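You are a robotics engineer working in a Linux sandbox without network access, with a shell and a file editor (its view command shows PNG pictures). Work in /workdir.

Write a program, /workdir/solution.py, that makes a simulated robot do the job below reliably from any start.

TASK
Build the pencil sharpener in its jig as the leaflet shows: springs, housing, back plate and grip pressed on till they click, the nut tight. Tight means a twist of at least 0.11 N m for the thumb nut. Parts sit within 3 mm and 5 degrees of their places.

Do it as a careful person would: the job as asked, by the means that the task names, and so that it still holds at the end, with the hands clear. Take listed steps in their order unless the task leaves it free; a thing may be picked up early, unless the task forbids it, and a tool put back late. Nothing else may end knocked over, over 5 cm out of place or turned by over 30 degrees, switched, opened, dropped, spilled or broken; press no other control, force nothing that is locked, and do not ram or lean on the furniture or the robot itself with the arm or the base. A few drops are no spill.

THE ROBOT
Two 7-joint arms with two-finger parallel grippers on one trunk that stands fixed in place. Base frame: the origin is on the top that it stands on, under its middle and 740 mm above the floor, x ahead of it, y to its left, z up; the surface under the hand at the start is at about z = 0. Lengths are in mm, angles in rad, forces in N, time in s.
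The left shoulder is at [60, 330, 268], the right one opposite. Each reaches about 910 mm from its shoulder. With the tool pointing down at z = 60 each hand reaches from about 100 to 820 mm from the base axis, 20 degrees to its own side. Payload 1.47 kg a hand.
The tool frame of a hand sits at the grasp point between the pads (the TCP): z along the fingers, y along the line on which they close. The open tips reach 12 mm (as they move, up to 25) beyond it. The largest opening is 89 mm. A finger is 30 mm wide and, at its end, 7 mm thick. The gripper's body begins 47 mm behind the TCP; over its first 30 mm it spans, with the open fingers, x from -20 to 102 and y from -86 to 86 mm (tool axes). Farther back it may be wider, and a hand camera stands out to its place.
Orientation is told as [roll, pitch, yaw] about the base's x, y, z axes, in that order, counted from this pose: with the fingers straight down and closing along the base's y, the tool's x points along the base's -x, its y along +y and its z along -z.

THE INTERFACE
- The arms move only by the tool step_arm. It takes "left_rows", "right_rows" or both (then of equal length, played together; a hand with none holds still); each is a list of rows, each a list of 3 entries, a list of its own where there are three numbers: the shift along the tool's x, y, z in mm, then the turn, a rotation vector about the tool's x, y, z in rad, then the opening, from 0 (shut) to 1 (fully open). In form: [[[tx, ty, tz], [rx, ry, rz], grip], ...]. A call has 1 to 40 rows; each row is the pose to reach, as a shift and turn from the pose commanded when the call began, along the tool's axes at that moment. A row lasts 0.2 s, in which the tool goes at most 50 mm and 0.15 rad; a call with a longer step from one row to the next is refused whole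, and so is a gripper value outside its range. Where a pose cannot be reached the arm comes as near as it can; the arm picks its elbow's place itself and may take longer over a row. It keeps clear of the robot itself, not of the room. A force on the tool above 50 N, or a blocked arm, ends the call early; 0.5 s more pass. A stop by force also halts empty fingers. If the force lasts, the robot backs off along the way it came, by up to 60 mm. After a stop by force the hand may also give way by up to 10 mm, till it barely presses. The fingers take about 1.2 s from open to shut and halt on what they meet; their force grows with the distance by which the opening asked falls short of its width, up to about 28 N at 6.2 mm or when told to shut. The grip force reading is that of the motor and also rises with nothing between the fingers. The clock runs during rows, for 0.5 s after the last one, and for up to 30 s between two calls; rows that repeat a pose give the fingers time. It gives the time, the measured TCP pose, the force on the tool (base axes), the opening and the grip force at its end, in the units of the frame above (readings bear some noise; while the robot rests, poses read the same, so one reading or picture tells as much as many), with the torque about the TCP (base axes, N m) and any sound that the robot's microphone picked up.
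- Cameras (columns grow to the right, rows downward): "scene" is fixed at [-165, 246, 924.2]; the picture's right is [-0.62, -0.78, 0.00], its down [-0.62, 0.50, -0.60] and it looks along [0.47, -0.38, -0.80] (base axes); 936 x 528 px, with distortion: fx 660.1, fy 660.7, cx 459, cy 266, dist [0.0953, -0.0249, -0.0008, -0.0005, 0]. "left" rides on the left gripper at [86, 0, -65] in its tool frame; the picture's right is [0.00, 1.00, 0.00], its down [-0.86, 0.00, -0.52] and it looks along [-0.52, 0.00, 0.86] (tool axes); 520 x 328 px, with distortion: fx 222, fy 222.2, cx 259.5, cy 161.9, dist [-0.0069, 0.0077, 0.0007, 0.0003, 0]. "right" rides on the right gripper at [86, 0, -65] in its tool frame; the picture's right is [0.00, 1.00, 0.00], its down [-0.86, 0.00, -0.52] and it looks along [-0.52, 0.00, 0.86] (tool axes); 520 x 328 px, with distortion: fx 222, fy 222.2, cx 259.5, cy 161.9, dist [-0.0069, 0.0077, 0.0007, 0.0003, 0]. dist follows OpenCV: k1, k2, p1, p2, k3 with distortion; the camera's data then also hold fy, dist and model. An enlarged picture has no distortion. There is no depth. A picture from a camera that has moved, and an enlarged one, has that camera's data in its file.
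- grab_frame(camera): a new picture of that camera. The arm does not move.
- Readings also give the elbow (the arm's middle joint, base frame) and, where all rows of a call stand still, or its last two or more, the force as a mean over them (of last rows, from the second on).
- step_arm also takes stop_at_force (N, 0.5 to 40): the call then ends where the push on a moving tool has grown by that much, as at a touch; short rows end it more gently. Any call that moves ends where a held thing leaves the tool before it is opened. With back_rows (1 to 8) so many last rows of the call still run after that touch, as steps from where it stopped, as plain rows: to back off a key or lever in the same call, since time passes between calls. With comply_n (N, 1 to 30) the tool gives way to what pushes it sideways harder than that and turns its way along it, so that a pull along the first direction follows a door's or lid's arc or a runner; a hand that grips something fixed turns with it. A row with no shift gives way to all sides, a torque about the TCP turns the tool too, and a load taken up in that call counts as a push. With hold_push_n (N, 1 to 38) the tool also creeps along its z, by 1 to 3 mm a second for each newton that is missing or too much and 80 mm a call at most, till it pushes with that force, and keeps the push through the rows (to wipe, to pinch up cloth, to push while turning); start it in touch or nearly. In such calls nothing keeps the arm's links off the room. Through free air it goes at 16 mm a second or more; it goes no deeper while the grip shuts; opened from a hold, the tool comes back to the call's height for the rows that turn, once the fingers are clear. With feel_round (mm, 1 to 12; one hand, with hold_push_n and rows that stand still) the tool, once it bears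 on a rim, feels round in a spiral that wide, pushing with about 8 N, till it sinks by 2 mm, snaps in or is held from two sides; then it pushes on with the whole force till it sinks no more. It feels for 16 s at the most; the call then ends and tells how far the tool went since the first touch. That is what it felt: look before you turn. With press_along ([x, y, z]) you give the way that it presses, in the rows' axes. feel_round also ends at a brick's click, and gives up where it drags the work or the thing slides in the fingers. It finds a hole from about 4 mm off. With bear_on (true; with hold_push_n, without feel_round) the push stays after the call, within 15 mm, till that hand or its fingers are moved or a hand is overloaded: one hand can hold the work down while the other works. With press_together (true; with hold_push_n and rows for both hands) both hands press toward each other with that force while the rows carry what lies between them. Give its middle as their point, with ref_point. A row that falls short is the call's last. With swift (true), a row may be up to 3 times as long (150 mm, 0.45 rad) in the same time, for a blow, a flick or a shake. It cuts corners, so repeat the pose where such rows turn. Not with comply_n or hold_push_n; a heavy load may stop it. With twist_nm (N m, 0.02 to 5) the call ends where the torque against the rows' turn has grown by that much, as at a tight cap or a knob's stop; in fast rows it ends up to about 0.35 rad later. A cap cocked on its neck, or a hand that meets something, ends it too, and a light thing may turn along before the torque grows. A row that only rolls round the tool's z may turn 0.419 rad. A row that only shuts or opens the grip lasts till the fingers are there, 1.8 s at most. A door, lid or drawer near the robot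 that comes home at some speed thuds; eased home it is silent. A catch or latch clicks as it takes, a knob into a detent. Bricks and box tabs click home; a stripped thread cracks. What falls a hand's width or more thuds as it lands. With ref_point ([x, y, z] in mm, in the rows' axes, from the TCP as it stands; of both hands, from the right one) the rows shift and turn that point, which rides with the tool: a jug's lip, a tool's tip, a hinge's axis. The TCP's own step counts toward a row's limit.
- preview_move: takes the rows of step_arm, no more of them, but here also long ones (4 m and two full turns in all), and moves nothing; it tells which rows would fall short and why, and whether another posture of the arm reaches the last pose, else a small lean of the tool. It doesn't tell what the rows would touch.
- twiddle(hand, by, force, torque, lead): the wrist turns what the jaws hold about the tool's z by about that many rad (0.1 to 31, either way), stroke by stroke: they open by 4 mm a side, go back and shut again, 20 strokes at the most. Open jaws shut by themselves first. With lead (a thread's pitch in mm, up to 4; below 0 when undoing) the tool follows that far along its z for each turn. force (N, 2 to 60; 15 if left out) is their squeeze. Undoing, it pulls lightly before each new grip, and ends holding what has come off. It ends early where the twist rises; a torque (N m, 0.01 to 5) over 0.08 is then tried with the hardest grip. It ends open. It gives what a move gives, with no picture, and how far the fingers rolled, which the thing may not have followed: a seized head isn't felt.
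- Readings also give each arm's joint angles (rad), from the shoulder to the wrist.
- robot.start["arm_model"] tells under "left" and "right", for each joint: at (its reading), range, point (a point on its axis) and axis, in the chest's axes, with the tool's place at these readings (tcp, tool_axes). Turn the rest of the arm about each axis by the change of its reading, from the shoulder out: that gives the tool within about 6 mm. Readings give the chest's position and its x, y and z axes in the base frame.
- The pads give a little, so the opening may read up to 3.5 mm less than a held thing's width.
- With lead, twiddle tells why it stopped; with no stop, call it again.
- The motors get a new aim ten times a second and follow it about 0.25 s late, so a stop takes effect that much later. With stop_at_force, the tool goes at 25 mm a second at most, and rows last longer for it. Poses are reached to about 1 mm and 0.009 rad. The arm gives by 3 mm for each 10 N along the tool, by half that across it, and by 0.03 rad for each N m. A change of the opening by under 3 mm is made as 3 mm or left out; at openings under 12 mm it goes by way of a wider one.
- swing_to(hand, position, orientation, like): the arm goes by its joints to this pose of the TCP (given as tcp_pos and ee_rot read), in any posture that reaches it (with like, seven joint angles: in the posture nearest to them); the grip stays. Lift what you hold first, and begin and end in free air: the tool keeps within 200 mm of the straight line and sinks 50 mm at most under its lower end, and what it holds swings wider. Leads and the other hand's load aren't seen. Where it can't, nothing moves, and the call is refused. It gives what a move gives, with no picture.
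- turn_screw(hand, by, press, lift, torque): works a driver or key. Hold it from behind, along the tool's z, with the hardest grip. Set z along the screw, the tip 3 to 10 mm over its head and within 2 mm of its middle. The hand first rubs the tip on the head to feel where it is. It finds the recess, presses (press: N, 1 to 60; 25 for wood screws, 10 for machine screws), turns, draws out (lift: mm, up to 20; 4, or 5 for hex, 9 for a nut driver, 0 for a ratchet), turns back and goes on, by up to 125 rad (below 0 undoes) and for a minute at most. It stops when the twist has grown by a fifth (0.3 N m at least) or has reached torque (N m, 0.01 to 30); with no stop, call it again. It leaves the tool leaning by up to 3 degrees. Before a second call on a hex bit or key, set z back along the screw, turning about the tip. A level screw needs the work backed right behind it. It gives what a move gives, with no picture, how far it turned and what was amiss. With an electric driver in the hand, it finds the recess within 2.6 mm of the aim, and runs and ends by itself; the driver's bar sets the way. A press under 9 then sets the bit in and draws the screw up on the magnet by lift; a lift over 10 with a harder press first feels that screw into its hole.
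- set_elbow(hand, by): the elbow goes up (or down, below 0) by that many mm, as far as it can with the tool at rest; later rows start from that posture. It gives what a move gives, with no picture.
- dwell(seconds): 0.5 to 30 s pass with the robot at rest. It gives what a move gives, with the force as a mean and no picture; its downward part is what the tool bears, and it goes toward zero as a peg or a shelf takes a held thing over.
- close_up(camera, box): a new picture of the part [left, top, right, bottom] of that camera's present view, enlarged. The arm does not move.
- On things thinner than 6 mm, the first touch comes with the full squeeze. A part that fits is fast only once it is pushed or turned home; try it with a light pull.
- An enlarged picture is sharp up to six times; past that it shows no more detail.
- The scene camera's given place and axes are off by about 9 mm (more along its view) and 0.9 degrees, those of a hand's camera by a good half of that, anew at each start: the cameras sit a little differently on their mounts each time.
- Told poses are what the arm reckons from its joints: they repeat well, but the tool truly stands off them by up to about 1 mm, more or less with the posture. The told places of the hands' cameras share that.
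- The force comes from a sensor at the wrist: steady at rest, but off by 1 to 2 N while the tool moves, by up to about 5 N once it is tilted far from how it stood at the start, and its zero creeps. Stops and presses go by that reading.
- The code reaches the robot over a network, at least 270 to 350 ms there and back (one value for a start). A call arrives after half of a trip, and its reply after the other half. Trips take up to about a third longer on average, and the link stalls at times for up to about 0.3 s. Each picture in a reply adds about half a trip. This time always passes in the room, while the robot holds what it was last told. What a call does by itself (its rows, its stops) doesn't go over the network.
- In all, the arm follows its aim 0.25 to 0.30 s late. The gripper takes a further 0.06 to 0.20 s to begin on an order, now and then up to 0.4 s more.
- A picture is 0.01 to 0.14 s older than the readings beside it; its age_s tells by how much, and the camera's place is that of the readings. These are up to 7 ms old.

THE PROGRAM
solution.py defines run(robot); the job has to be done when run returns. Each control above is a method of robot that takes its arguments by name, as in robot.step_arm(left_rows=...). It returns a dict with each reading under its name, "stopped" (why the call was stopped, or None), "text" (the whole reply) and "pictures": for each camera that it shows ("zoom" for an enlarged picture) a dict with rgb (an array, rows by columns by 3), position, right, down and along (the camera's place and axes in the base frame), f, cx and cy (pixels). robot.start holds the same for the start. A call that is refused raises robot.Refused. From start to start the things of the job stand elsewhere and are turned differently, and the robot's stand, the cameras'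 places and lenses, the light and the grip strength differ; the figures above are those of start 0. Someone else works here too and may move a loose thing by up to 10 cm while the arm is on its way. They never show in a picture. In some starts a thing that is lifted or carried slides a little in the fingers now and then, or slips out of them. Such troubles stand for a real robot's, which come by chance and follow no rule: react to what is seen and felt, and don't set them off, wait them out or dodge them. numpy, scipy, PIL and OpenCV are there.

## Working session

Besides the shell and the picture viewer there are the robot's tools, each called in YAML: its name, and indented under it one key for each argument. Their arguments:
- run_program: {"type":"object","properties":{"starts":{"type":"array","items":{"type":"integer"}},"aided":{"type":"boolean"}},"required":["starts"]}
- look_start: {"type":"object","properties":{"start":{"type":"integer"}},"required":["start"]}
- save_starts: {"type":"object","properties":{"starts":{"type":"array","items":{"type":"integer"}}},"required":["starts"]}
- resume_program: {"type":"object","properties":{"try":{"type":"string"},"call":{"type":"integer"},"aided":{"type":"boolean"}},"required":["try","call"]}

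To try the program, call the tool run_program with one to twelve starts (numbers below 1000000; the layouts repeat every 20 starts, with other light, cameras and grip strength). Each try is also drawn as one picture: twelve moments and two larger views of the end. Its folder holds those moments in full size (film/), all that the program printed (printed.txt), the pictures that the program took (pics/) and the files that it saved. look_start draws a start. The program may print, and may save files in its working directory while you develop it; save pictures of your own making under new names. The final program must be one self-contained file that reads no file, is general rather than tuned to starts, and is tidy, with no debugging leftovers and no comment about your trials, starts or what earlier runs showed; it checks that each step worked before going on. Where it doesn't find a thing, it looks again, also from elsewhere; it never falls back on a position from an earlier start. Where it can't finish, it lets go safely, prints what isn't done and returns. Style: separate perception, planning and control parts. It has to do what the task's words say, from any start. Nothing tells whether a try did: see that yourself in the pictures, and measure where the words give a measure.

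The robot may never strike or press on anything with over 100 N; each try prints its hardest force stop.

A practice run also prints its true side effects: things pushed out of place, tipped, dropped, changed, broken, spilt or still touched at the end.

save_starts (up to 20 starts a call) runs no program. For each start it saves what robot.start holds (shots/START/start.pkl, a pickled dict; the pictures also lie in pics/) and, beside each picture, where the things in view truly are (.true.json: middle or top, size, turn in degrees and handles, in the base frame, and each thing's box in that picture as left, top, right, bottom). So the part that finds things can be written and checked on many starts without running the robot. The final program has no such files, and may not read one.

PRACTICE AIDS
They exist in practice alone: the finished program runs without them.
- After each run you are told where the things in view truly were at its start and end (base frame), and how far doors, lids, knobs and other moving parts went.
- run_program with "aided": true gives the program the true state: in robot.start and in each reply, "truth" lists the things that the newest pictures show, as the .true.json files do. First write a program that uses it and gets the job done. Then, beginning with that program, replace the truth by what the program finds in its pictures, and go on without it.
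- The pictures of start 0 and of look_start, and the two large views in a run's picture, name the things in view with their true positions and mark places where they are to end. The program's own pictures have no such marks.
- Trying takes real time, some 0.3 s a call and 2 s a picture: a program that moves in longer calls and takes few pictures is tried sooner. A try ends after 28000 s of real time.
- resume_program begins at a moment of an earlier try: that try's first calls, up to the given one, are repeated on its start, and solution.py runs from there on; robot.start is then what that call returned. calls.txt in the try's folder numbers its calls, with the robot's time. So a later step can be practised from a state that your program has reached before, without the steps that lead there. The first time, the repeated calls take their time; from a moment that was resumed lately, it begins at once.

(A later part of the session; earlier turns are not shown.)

```bash
cd /workdir && cat src/30_fit.py src/35_search.py src/38_world.py
```

```text
@dataclass
class Fit:
    """A pose found in pictures, and the share of its edges that the pictures bear out."""
    pose: np.ndarray
    score: float


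def best_of(fits):
    return max(fits, key=lambda fit: fit.score, default=Fit(flat(), 0.0))


def sensitivities(trace, pivot):
    """How far each edge point moves across its edge, in pixels, for small shifts and turns about the pivot."""
    arms = trace.points - pivot[:3, 3]
    moves = [np.broadcast_to(axis, arms.shape) for axis in pivot[:3, :3].T]
    moves += [np.cross(axis, arms) for axis in pivot[:3, :3].T]
    return np.stack([trace.displacement(trace.points + 1e-4 * move) / 1e-4 for move in moves], 1)


def traces_of(views, shape, pose, others, width):
    traces = []
    for view in views:
        scale = view.focal / np.linalg.norm(pose[:3, 3] - view.pose[:3, 3])
        trace = EdgeTrace(view, shape, pose, others, 2.5 * width, 1.0 if width * scale < 5 else 2.0)
        if len(trace.index):
            traces.append(trace)
    return traces


def settle(traces, jacobians, width, spread, offset):
    """The step in the unknowns that lays the edge points on the pictures' edges, given their prior spread."""
    step = np.zeros(len(spread))
    for _ in range(8):
        matrix, pull = np.diag(spread ** -2.0), -(offset + step) / spread ** 2
        for trace, jacobian in zip(traces, jacobians):
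            pixels = max(0.8, width * trace.scale)
            miss, sure, _ = trace.match(jacobian @ step, pixels)
            weight = sure * trace.weights / (3 * pixels ** 2)
            matrix += jacobian.T @ (jacobian * weight[:, None])
            pull += jacobian.T @ (weight * miss)
        step += np.linalg.solve(matrix, pull)
    return step


def rate(views, shape, pose, others=(), width=0.25):
    traces = traces_of(views, shape, pose, others, width)
    if not traces:
        return Fit(pose, 0.0)
    found = np.concatenate([t.match(np.zeros(len(t.index)), max(1.0, width * t.scale))[2] for t in traces])
    weights = np.concatenate([t.weights for t in traces])
    return Fit(pose, float(found @ weights / (weights.sum() + 3)))


def refine(views, shape, pose, spread, others=(), widths=(1.5, 0.8, 0.4, 0.2, 0.2), pivot=None, width=0.25):
    """Fits a shape's pose; spread is the uncertainty of the given pose along and about the pivot's axes."""
    pivot = pose if pivot is None else pivot
    spread, rest = np.array(spread, float), inverse(pivot) @ pose
    offset = np.zeros(6)
    for stage in widths:
        frame = pivot @ from_vector(offset)
        traces = traces_of(views, shape, frame @ rest, others, stage)
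        step = settle(traces, [sensitivities(trace, frame) for trace in traces], stage, spread, offset)
        offset = to_vector(from_vector(offset) @ from_vector(step))
    return rate(views, shape, pivot @ from_vector(offset) @ rest, others, width)


def calibrate(views, shape, pose, others, mount):
    """Fits the camera's mount, together with the pose of a thing that it has seen with the hand at several headings."""
    spread = np.array([10, 10, 0.05, 0.002, 0.002, 0.1, 5, 5, 5, 0.01, 0.01, 0.01])
    offset = np.zeros(12)
    for width in (4, 3, 2, 1.2, 0.7, 0.4, 0.25, 0.2, 0.2):
        frame = pose @ from_vector(offset[:6])
        traces = traces_of(views, shape, frame, others, width)
        jacobians = [np.c_[sensitivities(t, frame), -sensitivities(t, t.view.pose)] for t in traces]
        offset += settle(traces, jacobians, width, spread, offset)
        for view in views:
            view.pose = view.hand @ mount @ from_vector(offset[6:])
    return rate(views, shape, pose @ from_vector(offset[:6]), others), mount @ from_vector(offset[6:])


# Bounds on brightness, red over green and yellow over blue, as logarithms of the ratios to the table.
TINTS = {"teal": ((-3, -3, -3), (0.2, -0.1, 0.0)), "red": ((-3, 0.25, 0.0), (0.3, 3, 3)),
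         "brass": ((-1, 0.04, 0.3), (1, 0.4, 1.2)), "wood": ((-0.5, 0.05, 0.15), (0.5, 0.25, 0.5)),
         "cream": ((-0.1, -0.02, 0.06), (1, 0.15, 0.3)), "black": ((-3, -0.2, -0.2), (-0.25, 0.2, 0.2))}


class EdgeMap:
    """The edges in some views as they would lie on a level plane, at 1 mm a pixel; directions are kept as doubled angles."""

    def __init__(self, views, low, high, z, known=()):
        self.low = np.floor(low)
        size = (np.ceil(high) - self.low).astype(int)
        self.edges, seen = np.zeros((*size[::-1], 2), np.float32), np.zeros(size[::-1], np.float32)
        for view in views:
            outline = view.onto_plane(view.size * [(0, 0), (1, 0), (1, 1), (0, 1)], z)[:, :2] - self.low
            first, last = outline.min(0).clip(0, size).astype(int), outline.max(0).clip(0, size).astype(int)
            if (last - first > 8).all():
                edges, weight = self._flattened(view, view.free_of(known), self.low + first, last - first, z)
                window = np.s_[first[1]:last[1], first[0]:last[0]]
                self.edges[window] += edges * weight[..., None]
                seen[window] += weight
        self.edges /= np.maximum(seen, 0.05)[..., None]

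    @staticmethod
    def _flattened(view, mask, corner, size, z):
        x, y = np.meshgrid(corner[0] + np.arange(size[0]), corner[1] + np.arange(size[1]))
        points = np.dstack([x, y, np.full(x.shape, z)])
        pixels = view.project(points).astype(np.float32)
        height = view.pose[2, 3] - z
        weight = (height / np.linalg.norm(points - view.pose[:3, 3], axis=2)) ** 2
        weight *= (weight > 0.2) * cv2.remap(mask, pixels[..., 0], pixels[..., 1], cv2.INTER_NEAREST)
        picture = cv2.GaussianBlur(view.channels, (0, 0), max(0.5, 0.4 * view.focal / height))
        picture = cv2.remap(picture, pixels[..., 0], pixels[..., 1], cv2.INTER_LINEAR, borderMode=cv2.BORDER_REPLICATE)
        picture = cv2.GaussianBlur(picture, (0, 0), 0.7)
        gx, gy = (cv2.Scharr(picture, -1, dx, 1 - dx, scale=1 / 32) for dx in (1, 0))
        doubled = np.dstack([(gx * gx - gy * gy).sum(2), (2 * gx * gy).sum(2)])
        floor = (0.025 * (picture[..., :1] + 25.0)) ** 2
        return doubled / (np.linalg.norm(doubled, axis=2, keepdims=True) + floor), weight.astype(np.float32)

    def matches(self, points, tangents, weights, period, count):
        """The best places and yaws, as (score, x, y, yaw), for a flat figure that repeats after that period."""
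        middle = (points.min(0) + points.max(0)) / 2
        radius = np.linalg.norm(points - middle, axis=1).max()
        cell = int(np.clip(round(radius / 16), 1, 4))
        rows, columns = np.array(self.edges.shape[:2]) // cell
        edges = self.edges[:rows * cell, :columns * cell].reshape(rows, cell, columns, cell, 2).mean((1, 3))
        half = int(radius / cell) + 2
        edges = cv2.copyMakeBorder(edges, half, half, half, half, cv2.BORDER_CONSTANT)
        direction, found = 2 * np.arctan2(tangents[:, 0], -tangents[:, 1]), []
        for yaw in np.arange(0, period, 2 * cell / radius) if period else [0.0]:
            turn = flat(yaw=yaw)[:2, :2]
            column, row = np.round((points - middle) @ turn.T / cell).astype(int).T + half
            figure = np.zeros((2 * half + 1, 2 * half + 1, 2), np.float32)
            np.add.at(figure, (row, column), np.c_[np.cos(direction + 2 * yaw), np.sin(direction + 2 * yaw)] * weights[:, None])
            scores = cv2.matchTemplate(edges, figure, cv2.TM_CCORR) / weights.sum()
            for _ in range(count if not period else 3):
                _, score, _, place = cv2.minMaxLoc(scores)
                cv2.circle(scores, place, max(6, half // 2), -1.0, -1)
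                centre = self.low + (np.array(place) + 0.5) * cell - 0.5
                found.append((score, centre, yaw, centre - turn @ middle))
        best = []
        for score, centre, yaw, origin in sorted(found, key=lambda match: -match[0]):
            if all(np.linalg.norm(centre - c) > radius / 2 or abs(wrap(yaw - a, period or 1)) > 0.6 for _, c, a, _ in best):
                best.append((score, centre, yaw, origin))
                if len(best) == count:
                    break
        return [(score, *origin, yaw) for score, _, yaw, origin in best]


def main_face(shape):
    """The height at which the shape has the most level edges, and those edges."""
    points, tangents, _, radius, weights = shape.edges
    heights = np.where(np.abs(tangents[:, 2]) < 0.01, points[:, 2] + radius, np.inf)
    levels = np.unique(heights[np.isfinite(heights)].round())[::-1]
    z = max(levels, key=lambda level: weights[np.abs(heights - level) < 1.6].sum())
    near = np.abs(heights - z) < 1.6
    return float(np.mean(heights[near])), points[near, :2], tangents[near, :2], weights[near]


def best_views(views, shape, pose, count):
    """The views that show most of a thing, and largest."""
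    points = apply(pose, shape.edges[0][::7])

    def worth(view):
        pixels = view.project(points)
        column, row = pixels[view.contains(pixels)].astype(int).T
        return (view.clear[row, column].sum() / len(points)) ** 2 * view.focal / np.linalg.norm(pose[:3, 3] - view.pose[:3, 3])

    worths = np.array([worth(view) for view in views])
    return [views[i] for i in np.argsort(-worths)[:count] if worths[i] > 0.05]


def share_in_view(views, shape, pose, others):
    points = apply(pose, shape.edges[0][::5] + (0, 0, 0.5))
    seen = [(view.sample(view.clear, points) > 0.5) & ~hidden(points, view.pose[:3, 3], others)
            for view in best_views(views, shape, pose, 3)]
    return float(np.any(seen, 0).mean()) if seen else 0.0


def colour_match(views, shape, pose, others):
    """The share of its top faces that show the right tint beside the grey table, for the worst of a shape's colours."""
    matches, bodies = {}, [(shape, pose), *others]
    beside = apply(pose, at_height(circle(0, 0, shape.radius + 8), 0.5))
    for view in views:
        table = view.tints(beside, bodies)
        for prism in shape.prisms:
            if prism.colour in TINTS and len(table) > 3:
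                tints = view.tints(apply(pose, prism.face(2 * shape.spacing) + (0, 0, 0.5)), bodies) - np.median(table, 0)
                low, high = TINTS[prism.colour]
                matches.setdefault(prism.colour, []).extend(((tints > low) & (tints < high)).all(1))
    return min([float(np.mean(found)) for found in matches.values() if len(found) > 5], default=1.0)


def examine(views, shape, pose, turns, others):
    """Fits a thing that may stand at about this pose; the score tells how well edges and colours agree."""
    views = best_views(views, shape, pose, 3)
    spread = (4, 4, 0.05, 1e-4, 1e-4, 1e-4 if turns == ROUND else 0.06)
    fit = refine(views, shape, pose, spread, others, (2.5, 1.5, 0.8, 0.6), width=0.6)
    return replace(fit, score=fit.score * min(1.0, 0.3 + 1.4 * colour_match(views, shape, fit.pose, others)))


def search(views, shape, turns, low, high, others):
    """The best fit for a thing that stands in full view on the table, within a rectangle and apart from the others."""
    face, points, tangents, weights = main_face(shape)
    edges = EdgeMap(views, low, high, TABLE_HEIGHT + face, others)
    matches = edges.matches(points, tangents, weights, 0.0 if turns == ROUND else 2 * np.pi / turns, 6)
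    fits = [examine(views, shape, flat(x, y, TABLE_HEIGHT, yaw), turns, others)
            for score, x, y, yaw in matches if score > 0.6 * matches[0][0]]
    best = best_of(fit for fit in fits if share_in_view(views, shape, fit.pose, others) > 0.8)
    if turns == 1 and best.score > 0.2:
        middle = flat(*(shape.prisms[0].corner_min + shape.prisms[0].corner_max) / 2)
        poses = [best.pose @ middle @ flat(yaw=quarter * np.pi / 2) @ inverse(middle) for quarter in (1, 2, 3)]
        best = best_of([best, *(examine(views, shape, pose, turns, others) for pose in poses)])
    return best


def find_leaflet(view, jig):
    """The leaflet is the bright board beyond the jig."""
    light = cv2.morphologyEx(view.channels[..., 0], cv2.MORPH_CLOSE, np.ones((9, 9)))
    picture = cv2.merge([np.log(cv2.GaussianBlur(light, (0, 0), 1.5) + 10), view.clear])
    points, _, outward = (column[::3] for column in LEAFLET.shape.edges[:3])
    places = at_height(grid((120, -300), (460, 300), 8), 0)
    best = Fit(jig, 0.0)
    for yaw in np.arange(-0.7, 0.71, 0.03):
        inner, outer = (view.sample(picture, apply(jig, places[:, None] + apply(flat(yaw=yaw), points + reach * outward)))
                        for reach in (-8, 8))
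        seen = inner[..., 1] * outer[..., 1]
        scores = ((inner[..., 0] - outer[..., 0]).clip(-0.2, 0.2) * seen).sum(1) / (0.2 * seen.sum(1) + 4)
        best = best_of([best, Fit(jig @ flat(*places[scores.argmax()], yaw), float(scores.max()))])
    return replace(best, pose=refine([view], LEAFLET.shape, best.pose, (5, 5, 0.1, 1e-4, 1e-4, 0.02), widths=(4, 2.5)).pose)


class World:
    """Where the things stand, which parts are still on their pegs, and which are in the jig."""

    AREA = np.array([(-280, -580), (220, 520)])
    SEEN = 0.3

    def __init__(self, bases):
        self.stand = [(TRUNK, flat())] + [(ARM_BASE, flat(*base)) for base in bases]
        self.poses, self.last_seen, self.pegged, self.fitted = {}, {}, list(PEGS), []
        self.table = np.zeros((0, 2))

    @property
    def frame(self):
        """The jig's frame, or a place ahead of the robot as long as the jig isn't found."""
        return self.poses.get(JIG, flat(280))

    @property
    def top(self):
        """The height of what is built so far."""
        return max(self.poses[part][2, 3] + part.shape.height for part in [JIG, *self.fitted])

    def bodies(self, *without):
        return [(thing.shape, pose) for thing, pose in self.poses.items() if thing not in without]

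    def around(self, pose, *without):
        """The bodies that may hide something at this place."""
        return [(shape, at) for shape, at in self.stand + self.bodies(LEAFLET, *without) if distance(at, pose) < shape.radius + 140]

    def members(self, thing):
        """The thing itself and what sits fast on it."""
        riders = {BLOCK: self.pegged, JIG: [part for part in self.fitted if part not in TURNING]}
        return [thing] + riders.get(thing, [])

    def shape(self, thing):
        """A thing's shape with all that sits fast on it."""
        if thing is BLOCK:
            return joined([(BLOCK.shape, flat())] + [(part.shape, PEGS[part]) for part in self.pegged])
        if thing is JIG and self.fitted:
            return joined([(part.shape, inverse(self.frame) @ self.poses[part]) for part in self.members(JIG)])
        return thing.shape

    def holder(self, part):
        return BLOCK if part in self.pegged else part

    def loose(self):
        """The things that stand on the table by themselves, the largest first."""
        things = [BLOCK] + [part for part in STEPS if part not in self.pegged + self.fitted]
        return sorted(things, key=lambda thing: -len(thing.shape.tops) * thing.shape.spacing ** 2)

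    def put(self, thing, pose):
        """Notes where a thing is; what is on the block or in the jig goes with it."""
        if thing is BLOCK:
            self.poses.update({part: pose @ PEGS[part] for part in self.pegged})
        if thing is JIG:
            self.poses.update({part: pose @ inverse(self.frame) @ self.poses[part] for part in self.fitted})
        self.poses[thing] = self.last_seen[thing] = pose
        if abs(pose[2, 3]) < 3:
            self.table = np.r_[self.table, apply(pose, thing.shape.corners[::3])[:, :2]]

    def forget(self, thing):
        for member in self.members(thing):
            self.poses.pop(member, None)

    def lift(self, part):
        """Notes that a part is in a hand."""
        self.forget(part)
        self.pegged = [other for other in self.pegged if other is not part]

    def cells(self):
        """Points all over the part of the table where things may stand."""
        return apply(self.frame, at_height(grid(*self.AREA, 25), 0))

    def spot(self, thing, views):
        """Searches the views for a thing whose place isn't known."""
        cells = self.cells()[:, :2]
        fit = search(views, self.shape(thing), thing.turns, cells.min(0), cells.max(0), self.stand + self.bodies())
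        if fit.score > thing.sure:
            self.put(thing, flat(*fit.pose[:2, 3], TABLE_HEIGHT, yaw_of(fit.pose)))

    def review(self, views):
        """Forgets the loose things that these views don't show where they were."""
        for thing in self.loose():
            if thing in self.poses:
                shape, pose = self.shape(thing), self.poses[thing]
                others = self.around(pose, *self.members(thing))
                if share_in_view(views, shape, pose, others) > 0.8:
                    fit = examine(views, shape, pose, thing.turns, others)
                    if fit.score < 0.8 * thing.sure or distance(fit.pose, pose) > 6:
                        self.forget(thing)

    def locate(self, thing, views, doubt):
        """Measures a thing's place from near by, given how far off it may be; tells whether it is there."""
        shape, pose = self.shape(thing), self.poses[thing]
        spread = (doubt, doubt, 0.1, 1e-4, 1e-4, 1e-4 if thing.turns == ROUND else 0.03 * doubt)
        widths = (2.5, 1.5, 0.8, 0.4, 0.2, 0.2)[0 if doubt > 2 else 1:]
        fit = refine(views, shape, pose, spread, self.around(pose, *self.members(thing)), widths)
        if fit.score > self.SEEN:
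            self.put(thing, upright(fit.pose))
        return fit.score > self.SEEN

    def locate_jig(self, views, extra):
        others = extra + [(part.shape, self.poses[part]) for part in self.fitted if part in TURNING]
        fit = refine(views, self.shape(JIG), self.frame, (0.7, 0.7, 0.3, 1e-4, 1e-4, 0.003), others, (0.8, 0.4, 0.2, 0.2))
        if fit.score > self.SEEN:
            self.put(JIG, upright(fit.pose))

    def locate_fitted(self, part, views, extra):
        """Measures how a part sits in the jig.  The spindle leans in its bush and turns by itself."""
        pose = self.poses[part]
        others = extra + self.around(pose, part)
        if part is SPINDLE:
            fit = best_of(refine(views, part.shape, pose @ flat(yaw=turn), (0.4, 0.4, 0.05, 0.015, 0.015, 0.1), others,
                                 (1.2, 0.8, 0.4, 0.2, 0.15), pivot=pose @ flat(z=10)) for turn in (0, -0.25, 0.25))
        else:
            spread = (0.5, 0.5, 0.05, 1e-4, 1e-4, 1e-4 if part.turns == ROUND else 0.03)
            fit = refine(views, part.shape, pose, spread, others, (0.8, 0.4, 0.2, 0.2))
        if fit.score > self.SEEN:
            self.poses[part] = fit.pose
        if part is SPINDLE and ROLLER in self.fitted:
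            self.poses[ROLLER] = self.target(ROLLER, SPINDLE, 28)

    def seated(self, part, views):
        """Whether the views show a part in its seat."""
        pose = self.poses[part]
        spread = (1, 1, 0.3, 0.015, 0.03 if part is CRANK else 0.015, 1e-4 if part.turns == ROUND else 0.05)
        fit = refine(views, part.shape, pose, spread, self.around(pose, part))
        if fit.score < self.SEEN or distance(fit.pose, pose) > 2.2:
            return False
        if part not in (CRANK, NUT):
            self.locate_fitted(part, views, [])
        return True

    def locate_crank(self, views):
        """Finds which way the crank points; gives the angle from its place, or None."""
        seat = self.frame @ CRANK.seat
        others = self.around(seat, CRANK, GRIP)
        shape = joined([(CRANK.shape, flat())] + [(GRIP.shape, inverse(CRANK.seat) @ GRIP.seat)] * (GRIP in self.fitted))
        guesses = [rate(views, shape, seat @ flat(yaw=yaw), others, 1.5) for yaw in np.arange(0, 2 * np.pi, 0.1)]
        fit = best_of(refine(views, shape, guess.pose, (0.5, 0.5, 0.3, 0.005, 0.03, 0.1), others)
                      for guess in sorted(guesses, key=lambda guess: -guess.score)[:4])
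        if fit.score < self.SEEN:
            return None
        self.poses[CRANK] = flat(*fit.pose[:2, 3], seat[2, 3], yaw_of(fit.pose))
        if GRIP in self.fitted:
            self.poses[GRIP] = self.poses[CRANK] @ inverse(CRANK.seat) @ GRIP.seat
        return wrap(yaw_of(fit.pose) - yaw_of(seat))

    def locate_held(self, part, grasp, held, views):
        """A part's pose in the hand's frame.  It can only slide and turn in the plane of the pads."""
        hand = views[0].hand
        pose, pivot = hand @ held, hand @ flat(z=6 - finger_reach(grasp.width))
        others = self.around(pose, part)
        spread = np.array([1, 1, 0.2, 0.003, 0.01, 1e-4 if part.turns == ROUND else 0.02])
        firm = refine(views, part.shape, pose, spread, others, pivot=pivot)
        return replace(firm, pose=inverse(hand) @ firm.pose)

    def target(self, part, base, height):
        """Where a part has to go, judged by the part that it meets on its way down from that height."""
        seat = self.frame @ part.seat
        met, last = (self.poses[other] @ inverse(other.seat) @ part.seat for other in (base, part.halts[-1][1]))
        turns_with_it = part.turns != ROUND and part.halts[-1][1].turns != ROUND
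        return flat(*apply(met, (0, 0, height / 2))[:2], seat[2, 3], yaw_of(last if turns_with_it else seat))
```

```bash
cd /workdir && cat src/40_plan.py src/50_control.py
```

```text
# =============================================================================
# Planning
# =============================================================================

def polar(base, hand):
    """A hand pose about an arm's base: radius, azimuth, height, turn (0 with the camera outermost) and lean."""
    dx, dy = hand[:2, 3] - base
    azimuth, heading = np.arctan2(dy, dx), yaw_of(hand)
    axis = (flat(yaw=-heading) @ hand)[:3, 2]
    return np.array([np.hypot(dx, dy), azimuth, hand[2, 3], wrap(heading - azimuth - np.pi), np.arctan2(-axis[0], axis[2])])


def from_polar(base, radius, azimuth, z, turn=0.0, lean=0.0):
    return flat(*base, 0, azimuth) @ flat(radius, 0, z, np.pi + turn) @ leaning(lean)


def turned(base, pose, turn):
    """An upright hand at that pose's place, with this turn."""
    return from_polar(base, *polar(base, pose)[:3], turn)


class Kinematics:
    """An arm's joints.  The arm is always kept with its elbow straight above the line from its base to its wrist."""

    FREE = [0, 1, 3, 4, 5, 6]
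    SHOULDER, ELBOW, WRIST = 1, 3, 5

    def __init__(self, model, chest):
        self.rest, self.limits = np.array(model["at"]), np.array(model["range"])
        self.points, self.axes = np.add(model["point"], chest), unit(np.array(model["axis"]))
        self.hand = rigid(Rotation.from_matrix(np.transpose(model["tool_axes"]) * TOOL_AXES).as_matrix(), np.add(model["tcp"], chest))
        self.base = self.points[0, :2]

    def chain(self, angles):
        """The hand's pose, and each joint's place and axis."""
        pose, points, axes = np.eye(4), [], []
        for point, axis, turn in zip(self.points, self.axes, Rotation.from_rotvec(self.axes * np.c_[angles - self.rest]).as_matrix()):
            points.append(apply(pose, point))
            axes.append(pose[:3, :3] @ axis)
            pose = pose @ rigid(turn, point - turn @ point)
        return pose @ self.hand, np.array(points), np.array(axes)

    def skeleton(self, angles):
        """Points along the arm from the shoulder to the hand."""
        hand, points, _ = self.chain(angles)
        knots = [*points[[self.SHOULDER, self.ELBOW, self.WRIST]], *apply(hand, [(0, 0, 220), (-30, 0, 60), (0, 0, 30)])]
        return np.vstack([np.linspace(a, b, 8) for a, b in zip(knots, knots[1:])])

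    def solve(self, goal):
        """The joint angles for a hand pose, or None."""
        _, azimuth, _, turn, _ = polar(self.base, goal)
        angles = np.array([azimuth * np.sign(self.axes[0, 2]), 0.0, 0.0, 2.0, 0.0, 1.15, 0.0])
        angles[6] = turn * np.sign(self.chain(angles)[2][6, 2])
        for _ in range(40):
            pose, points, axes = self.chain(angles)
            miss = np.r_[goal[:3, 3] - pose[:3, 3], 300 * to_vector(goal @ inverse(pose))[3:]]
            if np.abs(miss).max() < 0.2:
                angles[[4, 6]] = wrap(angles[[4, 6]])
                inside = (angles > self.limits[:, 0] + 0.02) & (angles < self.limits[:, 1] - 0.02)
                return angles if inside.all() else None
            jacobian = np.c_[np.cross(axes, pose[:3, 3] - points), 300 * axes][self.FREE].T
            step = jacobian.T @ np.linalg.solve(jacobian @ jacobian.T + 100 * np.eye(6), miss)
            angles[self.FREE] += step / max(1.0, 3 * np.abs(step).max())
        return None


class Obstacles:
    """Points that a hand has to keep away from, given in clouds with a margin each."""

    def __init__(self, clouds):
        self.points = np.vstack([points for points, _ in clouds])
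        self.margins = np.concatenate([np.full(len(points), margin) for points, margin in clouds])

    def room(self, boxes, hands, enough=10.0):
        """The least distance beyond the margins from a hand, made of these boxes, at any of these poses."""
        boxes = np.array(boxes)
        low, high = boxes[:, [0, 2, 4]], np.c_[boxes[:, [1, 3]], np.full(len(boxes), 290)]
        least = enough
        for hand in hands:
            local = apply(inverse(hand), self.points)
            near = np.maximum(low.min(0) - local, local - high.max(0)).max(1) < self.margins + least
            if near.any():
                outside = np.maximum(low - local[near, None], local[near, None] - high).clip(0)
                gaps = np.linalg.norm(outside, axis=2).min(1)
                least = min(least, float((gaps - self.margins[near] - (gaps == 0)).min()))
            if least < 0:
                break
        return least

    def spare(self, skeleton, radius=55.0):
        """Whether an arm's links between the elbow and the hand keep clear of all but its own shoulder."""
        tall = (self.points[:, 2] > 200) & (np.linalg.norm(self.points[:, :2] - skeleton[0, :2], axis=1) > 100)
        links = skeleton[8:24]
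        return bool((np.linalg.norm(links[:, None] - self.points[tall], axis=2) - self.margins[tall] > radius).all())


@dataclass
class Pick:
    """A way to take a part; turn is that between the part as it lies and its look-alike that the grasp refers to."""
    arm: "Arm"
    part: Part
    grasp: Grasp
    turn: float
    to_fit: bool
    cost: float

    def hand(self, pose):
        return pose @ flat(yaw=self.turn) @ self.grasp.hand

    def hover(self, pose, top):
        """The hand above its grasp, with the tips well over that height."""
        return shifted(self.hand(pose), dz=top + 25 - pose[2, 3] - self.grasp.tip)


@dataclass
class Load:
    """A part in a hand: how it was taken, its pose in the hand's frame, and how often it was tried in its seat."""
    pick: Pick
    held: np.ndarray
    tries: int = 0

    @property
    def pose(self):
        return self.pick.arm.pose @ self.held

    @property
    def box(self):
        corners = apply(self.held, self.pick.part.shape.corners)
        (x0, y0, z0), (x1, y1, _) = corners.min(0), corners.max(0)
        return x0, x1, y0, y1, z0

    def hand_for(self, pose):
        """The hand's pose that brings the part there; the hand stays upright unless the part has tipped in it."""
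        return pose @ inverse(self.held if tilt_of(self.held) > 0.03 else upright(self.held))


class Planner:
    """Chooses grasps, ways, places to look from and places to set a part down."""

    ROOM_ENDS = np.array([420, 570])
    LEANS = (0.0, 0.15, 0.3, 0.45, 0.6)
    MOST_TURN = 2.85

    def __init__(self, world, builder, helper):
        self.world, self.builder, self.helper = world, builder, helper
        self.refused = []
        self.parked = {arm: arm.joints.skeleton(arm.joints.solve(self.parking(arm))) for arm in (builder, helper)}

    def obstacles(self, arm, margin=0.0, without=()):
        """The things on the table, the robot's stand, and the other arm where it is parked."""
        clouds = [(apply(pose, shape.tops), margin) for shape, pose in self.world.bodies(*without)]
        clouds += [(apply(pose, shape.tops), 0.0) for shape, pose in self.world.stand]
        return Obstacles(clouds + [(self.parked[self.helper if arm is self.builder else self.builder], 60.0)])

    def has_room(self, arm, angles, obstacles):
        """Whether the elbow and the hand stay inside the work area, and the links clear of the obstacles."""
        skeleton = arm.joints.skeleton(angles)
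        return (apply(inverse(self.world.frame), skeleton)[:, :2] < self.ROOM_ENDS).all() and obstacles.spare(skeleton)

    def can_stand(self, arm, hand):
        angles = arm.joints.solve(hand)
        return angles is not None and self.has_room(arm, angles, self.obstacles(arm, without=self.world.poses))

    def reaches(self, arm, hand):
        """Near its base an arm gets a little farther in than its usual posture allows."""
        radius, azimuth, z, turn, lean = polar(arm.base, hand)
        if abs(turn) > self.MOST_TURN or any(arm is who and distance(hand, pose) < 12 and np.trace(hand @ inverse(pose)) > 3.985
                                              for who, pose in self.refused):
            return False
        return self.can_stand(arm, from_polar(arm.base, radius + (38 if radius < 230 else 0), azimuth, z, turn, lean))

    def route(self, arm, goal, boxes):
        """The lowest clear way to a pose: straight moves up, swings by the joints, straight moves down.  None if there is none.

        To get past the trunk, the hand may swing round tucked in close to the arm's base.
        """
        obstacles = self.obstacles(arm, 12.0)
        for tucked, level in product((False, True), (100, 150, 220, 290) if LEAFLET in self.world.poses else (290,)):
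            height = level - min(box[4] for box in boxes)
            rise, descent = (self.ramp(arm, pose, height) for pose in (arm.aim, goal))
            first, last = polar(arm.base, rise[-1]), polar(arm.base, descent[-1])
            places = list(np.linspace(first, last, 2 + int(abs(last[1] - first[1]) / 1.2)))
            if tucked:
                places = [first, *((185, *place[1:]) for place in places), last]
            stops = [from_polar(arm.base, *place) for place in places]
            if obstacles.room(boxes, steps_along(rise, 30, 1) + steps_along(descent, 30, 1)) > 0 and self.can_swing(arm, stops, boxes, obstacles):
                return rise, stops[1:], descent[::-1] + [goal]
        return None

    def can_swing(self, arm, stops, boxes, obstacles):
        """Whether the arm keeps clear as it goes by its joints from one of these poses to the next."""
        postures = [arm.joints.solve(stop) for stop in stops]
        if any(angles is None for angles in postures):
            return False
        passed = [angles for a, b in zip(postures, postures[1:]) for angles in np.linspace(a, b, 14)]
        return (obstacles.room(boxes, (arm.joints.chain(angles)[0] for angles in passed)) > 0
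                and all(self.has_room(arm, angles, obstacles) for angles in passed[3::2]))

    @staticmethod
    def parking(arm):
        return from_polar(arm.base, 260, 0, 600)

    @staticmethod
    def ramp(arm, hand, height):
        """From a pose up to where the arm can swing at that height."""
        radius, azimuth, z, turn, lean = polar(arm.base, hand)
        height, swing_radius = max(z, height), np.clip(radius, 260, 700 - 0.4 * max(z, height))
        lifted = shifted(hand, dz=min(height - z, 40 if radius < 260 else 120))
        return [lifted, from_polar(arm.base, swing_radius, azimuth, height, np.clip(turn, -2.95, 2.95), lean)]

    def options(self, part, pose, to_fit):
        """All ways to take a part: by the builder as it has to be held to be fitted, or else by either arm in any way."""
        turns = np.arange(part.turns) * 2 * np.pi / part.turns
        if to_fit:
            seat = self.world.frame @ part.seat
            usable = [grasp for grasp in part.grasps if self.reaches(self.builder, seat @ grasp.hand)]
            holds = [(self.builder, grasp, 0.8 * rank) for rank, grasp in enumerate(usable[:1] if part.turns > 1 else usable)]
        else:
            own = [*part.handles, *part.grasps] if part.turns == 1 else part.handles or part.grasps[:1]
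            holds = [(arm, replace(grasp, lean=lean), 3 * lean + 3 * (arm is self.helper) + 0.7 * (grasp.width < 10))
                     for arm in (self.builder, self.helper) for grasp in own for lean in self.LEANS]
        picks = [Pick(arm, part, grasp, turn, to_fit, cost) for arm, grasp, cost in holds for turn in turns]
        for pick in picks:
            pick.cost += 0.25 * abs(polar(pick.arm.base, pick.hand(pose))[3])
        return sorted(picks, key=lambda pick: pick.cost)

    def best_pick(self, part, pose, to_fit):
        """The cheapest way to take a part at that pose, a tight one costing more; None if there is none."""
        obstacles = {arm: self.obstacles(arm, without=[part]) for arm in (self.builder, self.helper)}
        itself = Obstacles([(apply(pose, part.shape.tops), 0.0)])
        best = None
        for pick in self.options(part, pose, to_fit):
            if best and pick.cost > best.cost:
                break
            boxes, hands = hand_boxes(pick.grasp.opening), [pick.hand(pose), pick.hover(pose, pose[2, 3] + part.shape.height)]
            room = obstacles[pick.arm].room(boxes, hands)
            pick.cost += 0.3 * max(0.0, 8 - room)
            if room > 2 and (not best or pick.cost < best.cost) and itself.room(boxes, hands[:1]) > 1 and self.reaches(pick.arm, hands[0]):
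                best = pick
        return best

    def pick(self, part):
        pose = self.world.poses[part]
        return self.best_pick(part, pose, True) or (None if part is SPINDLE else self.best_pick(part, pose, False))

    def spots(self, load):
        """Hand poses at which to set the held part down so that the builder can take it to fit it; near and roomy ones first."""
        arm, part, table = load.pick.arm, load.pick.part, self.world.table
        obstacles = self.obstacles(arm)
        taken = cKDTree(obstacles.points[obstacles.points[:, 2] < 130, :2])
        cells = grid(table.min(0), table.max(0), 20)
        radii = np.linalg.norm(cells - self.builder.base, axis=1)
        apart = np.min([np.linalg.norm(cells - pose[:2, 3], axis=1) for _, pose in self.world.stand], axis=0)
        room = taken.query(cells)[0]
        usable = (Delaunay(table).find_simplex(cells) >= 0) & (radii > 235) & (radii < 640) & (apart > 170) & (room > 25)
        costs = np.linalg.norm(cells - arm.aim[:2, 3], axis=1) - 6 * room.clip(0, 25 + part.shape.radius)
        carried = arm.aim @ load.held
        middle = apply(carried, part.shape.corners).mean(0)[:2]
        for dearest, count in ((0.65, 60), (3.0, 300)):
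            for cell, eighth in product(cells[usable][np.argsort(costs[usable])[:count]], (0, 1, -1, 2, -2, 3, -3, 4)):
                move = flat(*cell, TABLE_HEIGHT - carried[2, 3], eighth * np.pi / 4) @ flat(*-middle)
                pose, hand = upright(move @ carried), move @ arm.aim
                if (taken.query(apply(pose, part.shape.tops)[:, :2])[0].min() > 15
                        and obstacles.room(hand_boxes(load.pick.grasp.opening), [hand]) > 6 and self.reaches(arm, hand)):
                    again = self.best_pick(part, pose, True)
                    if again and again.cost < dearest:
                        yield hand

    def viewpoints(self, cells, wanted):
        """Poses from which the builder's camera sees most of the wanted cells of the table, best first."""
        arm, options = self.builder, []
        focal, centre, _ = arm.lens
        bodies = self.world.stand + self.world.bodies(LEAFLET, *STEPS)
        for radius, azimuth in ((r, a) for r in (290, 400, 520) for a in np.arange(-2.4, 2.5, 0.4)):
            for turn in (-2.4, -1.2, 0.0, 1.2, 2.4):
                hand = from_polar(arm.base, radius, azimuth, Arm.LOOKOUT_HEIGHT, turn)
                if (apply(inverse(self.world.frame), hand[:3, 3]) < (*World.AREA[1] + 50, np.inf)).all():
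                    camera = hand @ arm.mount
                    local = apply(inverse(camera), cells)
                    pixels = centre + focal * local[:, :2] / np.maximum(local[:, 2:], 1.0)
                    seen = ((pixels > (15, 15)) & (pixels < (505, 225))).all(1) & (np.linalg.norm(local, axis=1) < 640)
                    seen[seen] = ~hidden(cells[seen], camera[:3, 3], bodies)
                    options.append((hand, seen))
        return [hand for hand, seen in sorted(options, key=lambda option: -wanted[option[1]].sum())]

    def calibration_views(self, arm):
        """Poses round the jig that show it from all sides."""
        above = self.world.frame @ flat(-21, 0, max(160, self.world.top + 50), np.pi)
        return [above @ flat(0, side) for side in (-130, 130)] + [turned(arm.base, above, turn) for turn in (-2.3, -0.75, 0.8, 2.35)]

    def over_nut(self, turn):
        """The builder's pose with the fingers beside the thumb nut, clear of the crank."""
        return turned(self.builder.base, self.world.frame @ flat(z=NUT.seat[2, 3] + 5.5 + finger_reach(24)), turn)

    def crank_stop(self):
        """The helper's way to where its shut fingers lie in the crank's path, and the turn and angle of a stroke clear of it."""
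        frame, helper = self.world.frame, self.helper
        for azimuth in (1.48, 1.1, 1.85, 0.7):
            stop = frame @ flat(yaw=azimuth) @ flat(39, 0, 100) @ leaning(-1.2) @ flat(z=finger_reach(0), yaw=-np.pi / 2)
            way = [shifted(stop @ flat(z=90), dz=120), stop @ flat(z=90), stop]
            obstacles = self.obstacles(helper, 5.0, [JIG, *self.world.fitted])
            if (all(self.can_stand(helper, pose) for pose in way)
                    and self.can_swing(helper, [helper.aim, way[0]], hand_boxes(0), obstacles)):
                towards = wrap(yaw_of(frame) + azimuth - polar(self.builder.base, frame)[1])
                first, last = max((towards - 1.1, -2.8), (2.8, towards + 1.1), key=lambda span: span[0] - span[1])
                return way, first, min(2.2, first - last)
        return None


# =============================================================================
# Control
# =============================================================================

class Setback(Exception):
    """Something went wrong in a step, which is then begun again."""


class Unreachable(Setback):
    """The arm can't get to a pose."""


class Stuck(Exception):
    """A step can't be done."""


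class Arm:
    """One arm with its gripper and camera.  It keeps count of the pose last commanded, as rows start from that."""

    ROW_SHIFT, ROW_TURN, ROWS = 45.0, 0.14, 40
    LOOKOUT_HEIGHT = 330.0

    def __init__(self, robot, side):
        self.robot, self.side = robot, side
        self.reading = robot.start
        self.joints = Kinematics(robot.start["arm_model"][side], robot.start["chest position"])
        self.base = self.joints.base
        self.aim, self.grip = self.pose, 1.0
        picture = robot.start["pictures"][side]
        self.told_mount = inverse(self.pose) @ rigid(camera_axes(picture), picture["position"])
        self.mount, self.calibrated = self.told_mount, False
        self.lens = picture["f"], np.array([picture["cx"], picture["cy"]]), np.array(picture["rgb"].shape[1::-1])
        self.load_width = None
        self.sounds = []

    def read(self, name):
        return np.array(self.reading[f"{self.side}_{name}"], float)

    @property
    def pose(self):
        return rigid(Rotation.from_euler("xyz", self.read("ee_rot")).as_matrix(), self.read("tcp_pos"))

    @property
    def opening(self):
        return float(self.read("grip_width"))

    def call(self, control, **arguments):
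        """Orders a move; returns why it was stopped, or None."""
        try:
            self.reading = getattr(self.robot, control)(**arguments)
        except self.robot.Refused as refusal:
            raise Setback(f"the {self.side} arm refused a move: {refusal}") from refusal
        if self.reading.get("heard"):
            self.sounds.append(self.reading["heard"])
        return self.reading["stopped"]

    def check_load(self):
        if self.load_width is not None and self.opening < self.load_width - min(3.5, self.load_width / 2):
            self.load_width = None
            raise Setback("the part slipped out of the fingers")

    def rows(self, poses):
        steps = [to_vector(inverse(self.aim) @ pose) for pose in poses]
        return {f"{self.side}_rows": [[(TOOL_AXES * s[:3]).tolist(), (TOOL_AXES * s[3:]).tolist(), self.grip] for s in steps]}

    def can_follow(self, poses):
        """Whether the joints, and the robot's own body, let the hand pass through these poses."""
        path = steps_along([self.aim, *poses], self.ROW_SHIFT, self.ROW_TURN)[:self.ROWS]
        return "every row is in reach" in self.robot.preview_move(**self.rows(path))["text"]

    def follow(self, poses, stride=ROW_SHIFT, **options):
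        """Moves through the poses in straight lines; returns why the move ended early, or None."""
        path = steps_along([self.aim, *poses], stride, self.ROW_TURN)
        for first in range(0, len(path), self.ROWS):
            part = path[first:first + self.ROWS]
            stopped = self.call("step_arm", **self.rows(part), **options)
            if not stopped and distance(self.pose, part[-1]) > 15:
                stopped = "the arm fell short"
            self.aim = nearest_on([self.aim, *part], self.pose) if stopped else part[-1]
            self.check_load()
            if stopped:
                return stopped
        return None

    def go(self, poses, **options):
        """A move that has to get through."""
        stopped = self.follow(poses, **options)
        if stopped:
            raise Setback(f"a move of the {self.side} arm ended early: {stopped}")

    def swing(self, goal):
        """Goes by the joints, into the posture with the elbow straight above the line from the base to the hand."""
        like = self.joints.solve(goal)
        stopped = self.call("swing_to", hand=self.side, position=goal[:3, 3].tolist(), like=None if like is None else like.tolist(),
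                            orientation=Rotation.from_matrix(goal[:3, :3]).as_euler("xyz").tolist())
        self.aim = self.pose if stopped else goal
        self.check_load()
        if stopped:
            raise Setback(f"a swing of the {self.side} arm ended early: {stopped}")

    def arrive(self, goal, wiggle=0.025):
        """Comes to the pose from a little above and aside in yaw, since very small steps are not made."""
        for _ in range(3):
            stopped = self.follow([goal @ flat(0, 0, 3.5, wiggle), goal], stop_at_force=6)
            miss = to_vector(inverse(goal) @ self.pose)
            if stopped or (np.hypot(*miss[:2]) < 0.3 and np.abs(miss[3:]).max() < 0.006):
                break
            self.aim = self.pose

    def open_to(self, width):
        self.grip, self.load_width = float(np.clip(width / FULL_OPENING, 0, 1)), None
        self.call("step_arm", **self.rows([self.aim]))

    def press(self, most=30.0, step=3.0):
        """Pushes straight down till there is a click, and eases off; tells whether it clicked.

        The arm bends outwards as it pushes, so the aim leans inwards to match.
        """
        start, rest, heard = self.pose, self.read("ft_force"), len(self.sounds)
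        outward = unit(start[:2, 3] - self.base)
        for _ in range(9):
            force = self.read("ft_force") - rest
            if "snap" in self.sounds[heard:] or force[2] > most:
                break
            drift = self.pose[:2, 3] - start[:2, 3] - 0.15 * force[:2]
            self.follow([shifted(self.aim, *(-0.25 * step * outward - 0.7 * drift), -step)] * 2)
        self.follow([shifted(start, dz=self.pose[2, 3] - start[2, 3] - 0.5)])
        return "snap" in self.sounds[heard:]

    def roll(self, angle, **options):
        """Shuts the fingers and turns about the hand's axis, anticlockwise as seen from above."""
        self.grip = 0.0
        turns = np.r_[np.zeros(7), np.linspace(0, angle, 2 + int(abs(angle) / 0.405))[1:]]
        rows = [[[0, 0, 0], [0, 0, -turn], self.grip] for turn in turns.tolist()]
        stopped = self.call("step_arm", **{f"{self.side}_rows": rows}, **options)
        self.aim = self.pose
        return stopped

    def twiddle(self, angle, lead, torque):
        stopped = self.call("twiddle", hand=self.side, by=angle, lead=lead, torque=torque)
        self.aim, self.grip = self.pose, self.opening / FULL_OPENING
        return stopped

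    def picture(self, box):
        picture = self.robot.close_up(camera=self.side, box=[float(v) for v in box])["pictures"]["zoom"]
        hand = rigid(camera_axes(picture) @ self.told_mount[:3, :3].T, self.read("tcp_pos"))
        return View(picture, hand, self.mount, self.opening)

    def picture_of(self, points, margin=4.0):
        """The largest picture that holds these points."""
        focal, centre, size = self.lens
        local = apply(inverse(self.pose @ self.mount), points)
        pixels = (centre + focal * local[:, :2] / np.maximum(local[:, 2:], 1.0)).clip(0, size)
        low, high = pixels.min(0) - margin, pixels.max(0) + margin
        span = size * np.clip(((high - low) / size).max(), 1 / 6, 1)
        corner = ((low + high - span) / 2).clip(0, size - span)
        return self.picture([*corner, *(corner + span)])

    def whole_picture(self):
        return self.picture([0, 0, *self.lens[2]])

    def panorama(self):
        """Enlarged pictures of all that lies above the fingers in the camera's view."""
        return [self.picture([left, top, left + 200, top + 126]) for top in (0, 114) for left in (0, 160, 320)]


def camera_axes(picture):
    return Rotation.from_matrix(np.c_[picture["right"], picture["down"], picture["along"]]).as_matrix()


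def nearest_on(path, pose):
    """The pose on the path that lies nearest to the given one."""
    options = []
    for a, b in zip(path, path[1:]):
        run = b[:3, 3] - a[:3, 3]
        options.append(between(a, b, np.clip((pose[:3, 3] - a[:3, 3]) @ run / (run @ run + 1e-9), 0, 1)))
    return min(options, key=lambda option: np.linalg.norm(to_vector(inverse(option) @ pose) * [1, 1, 1, 30, 30, 30]))
```

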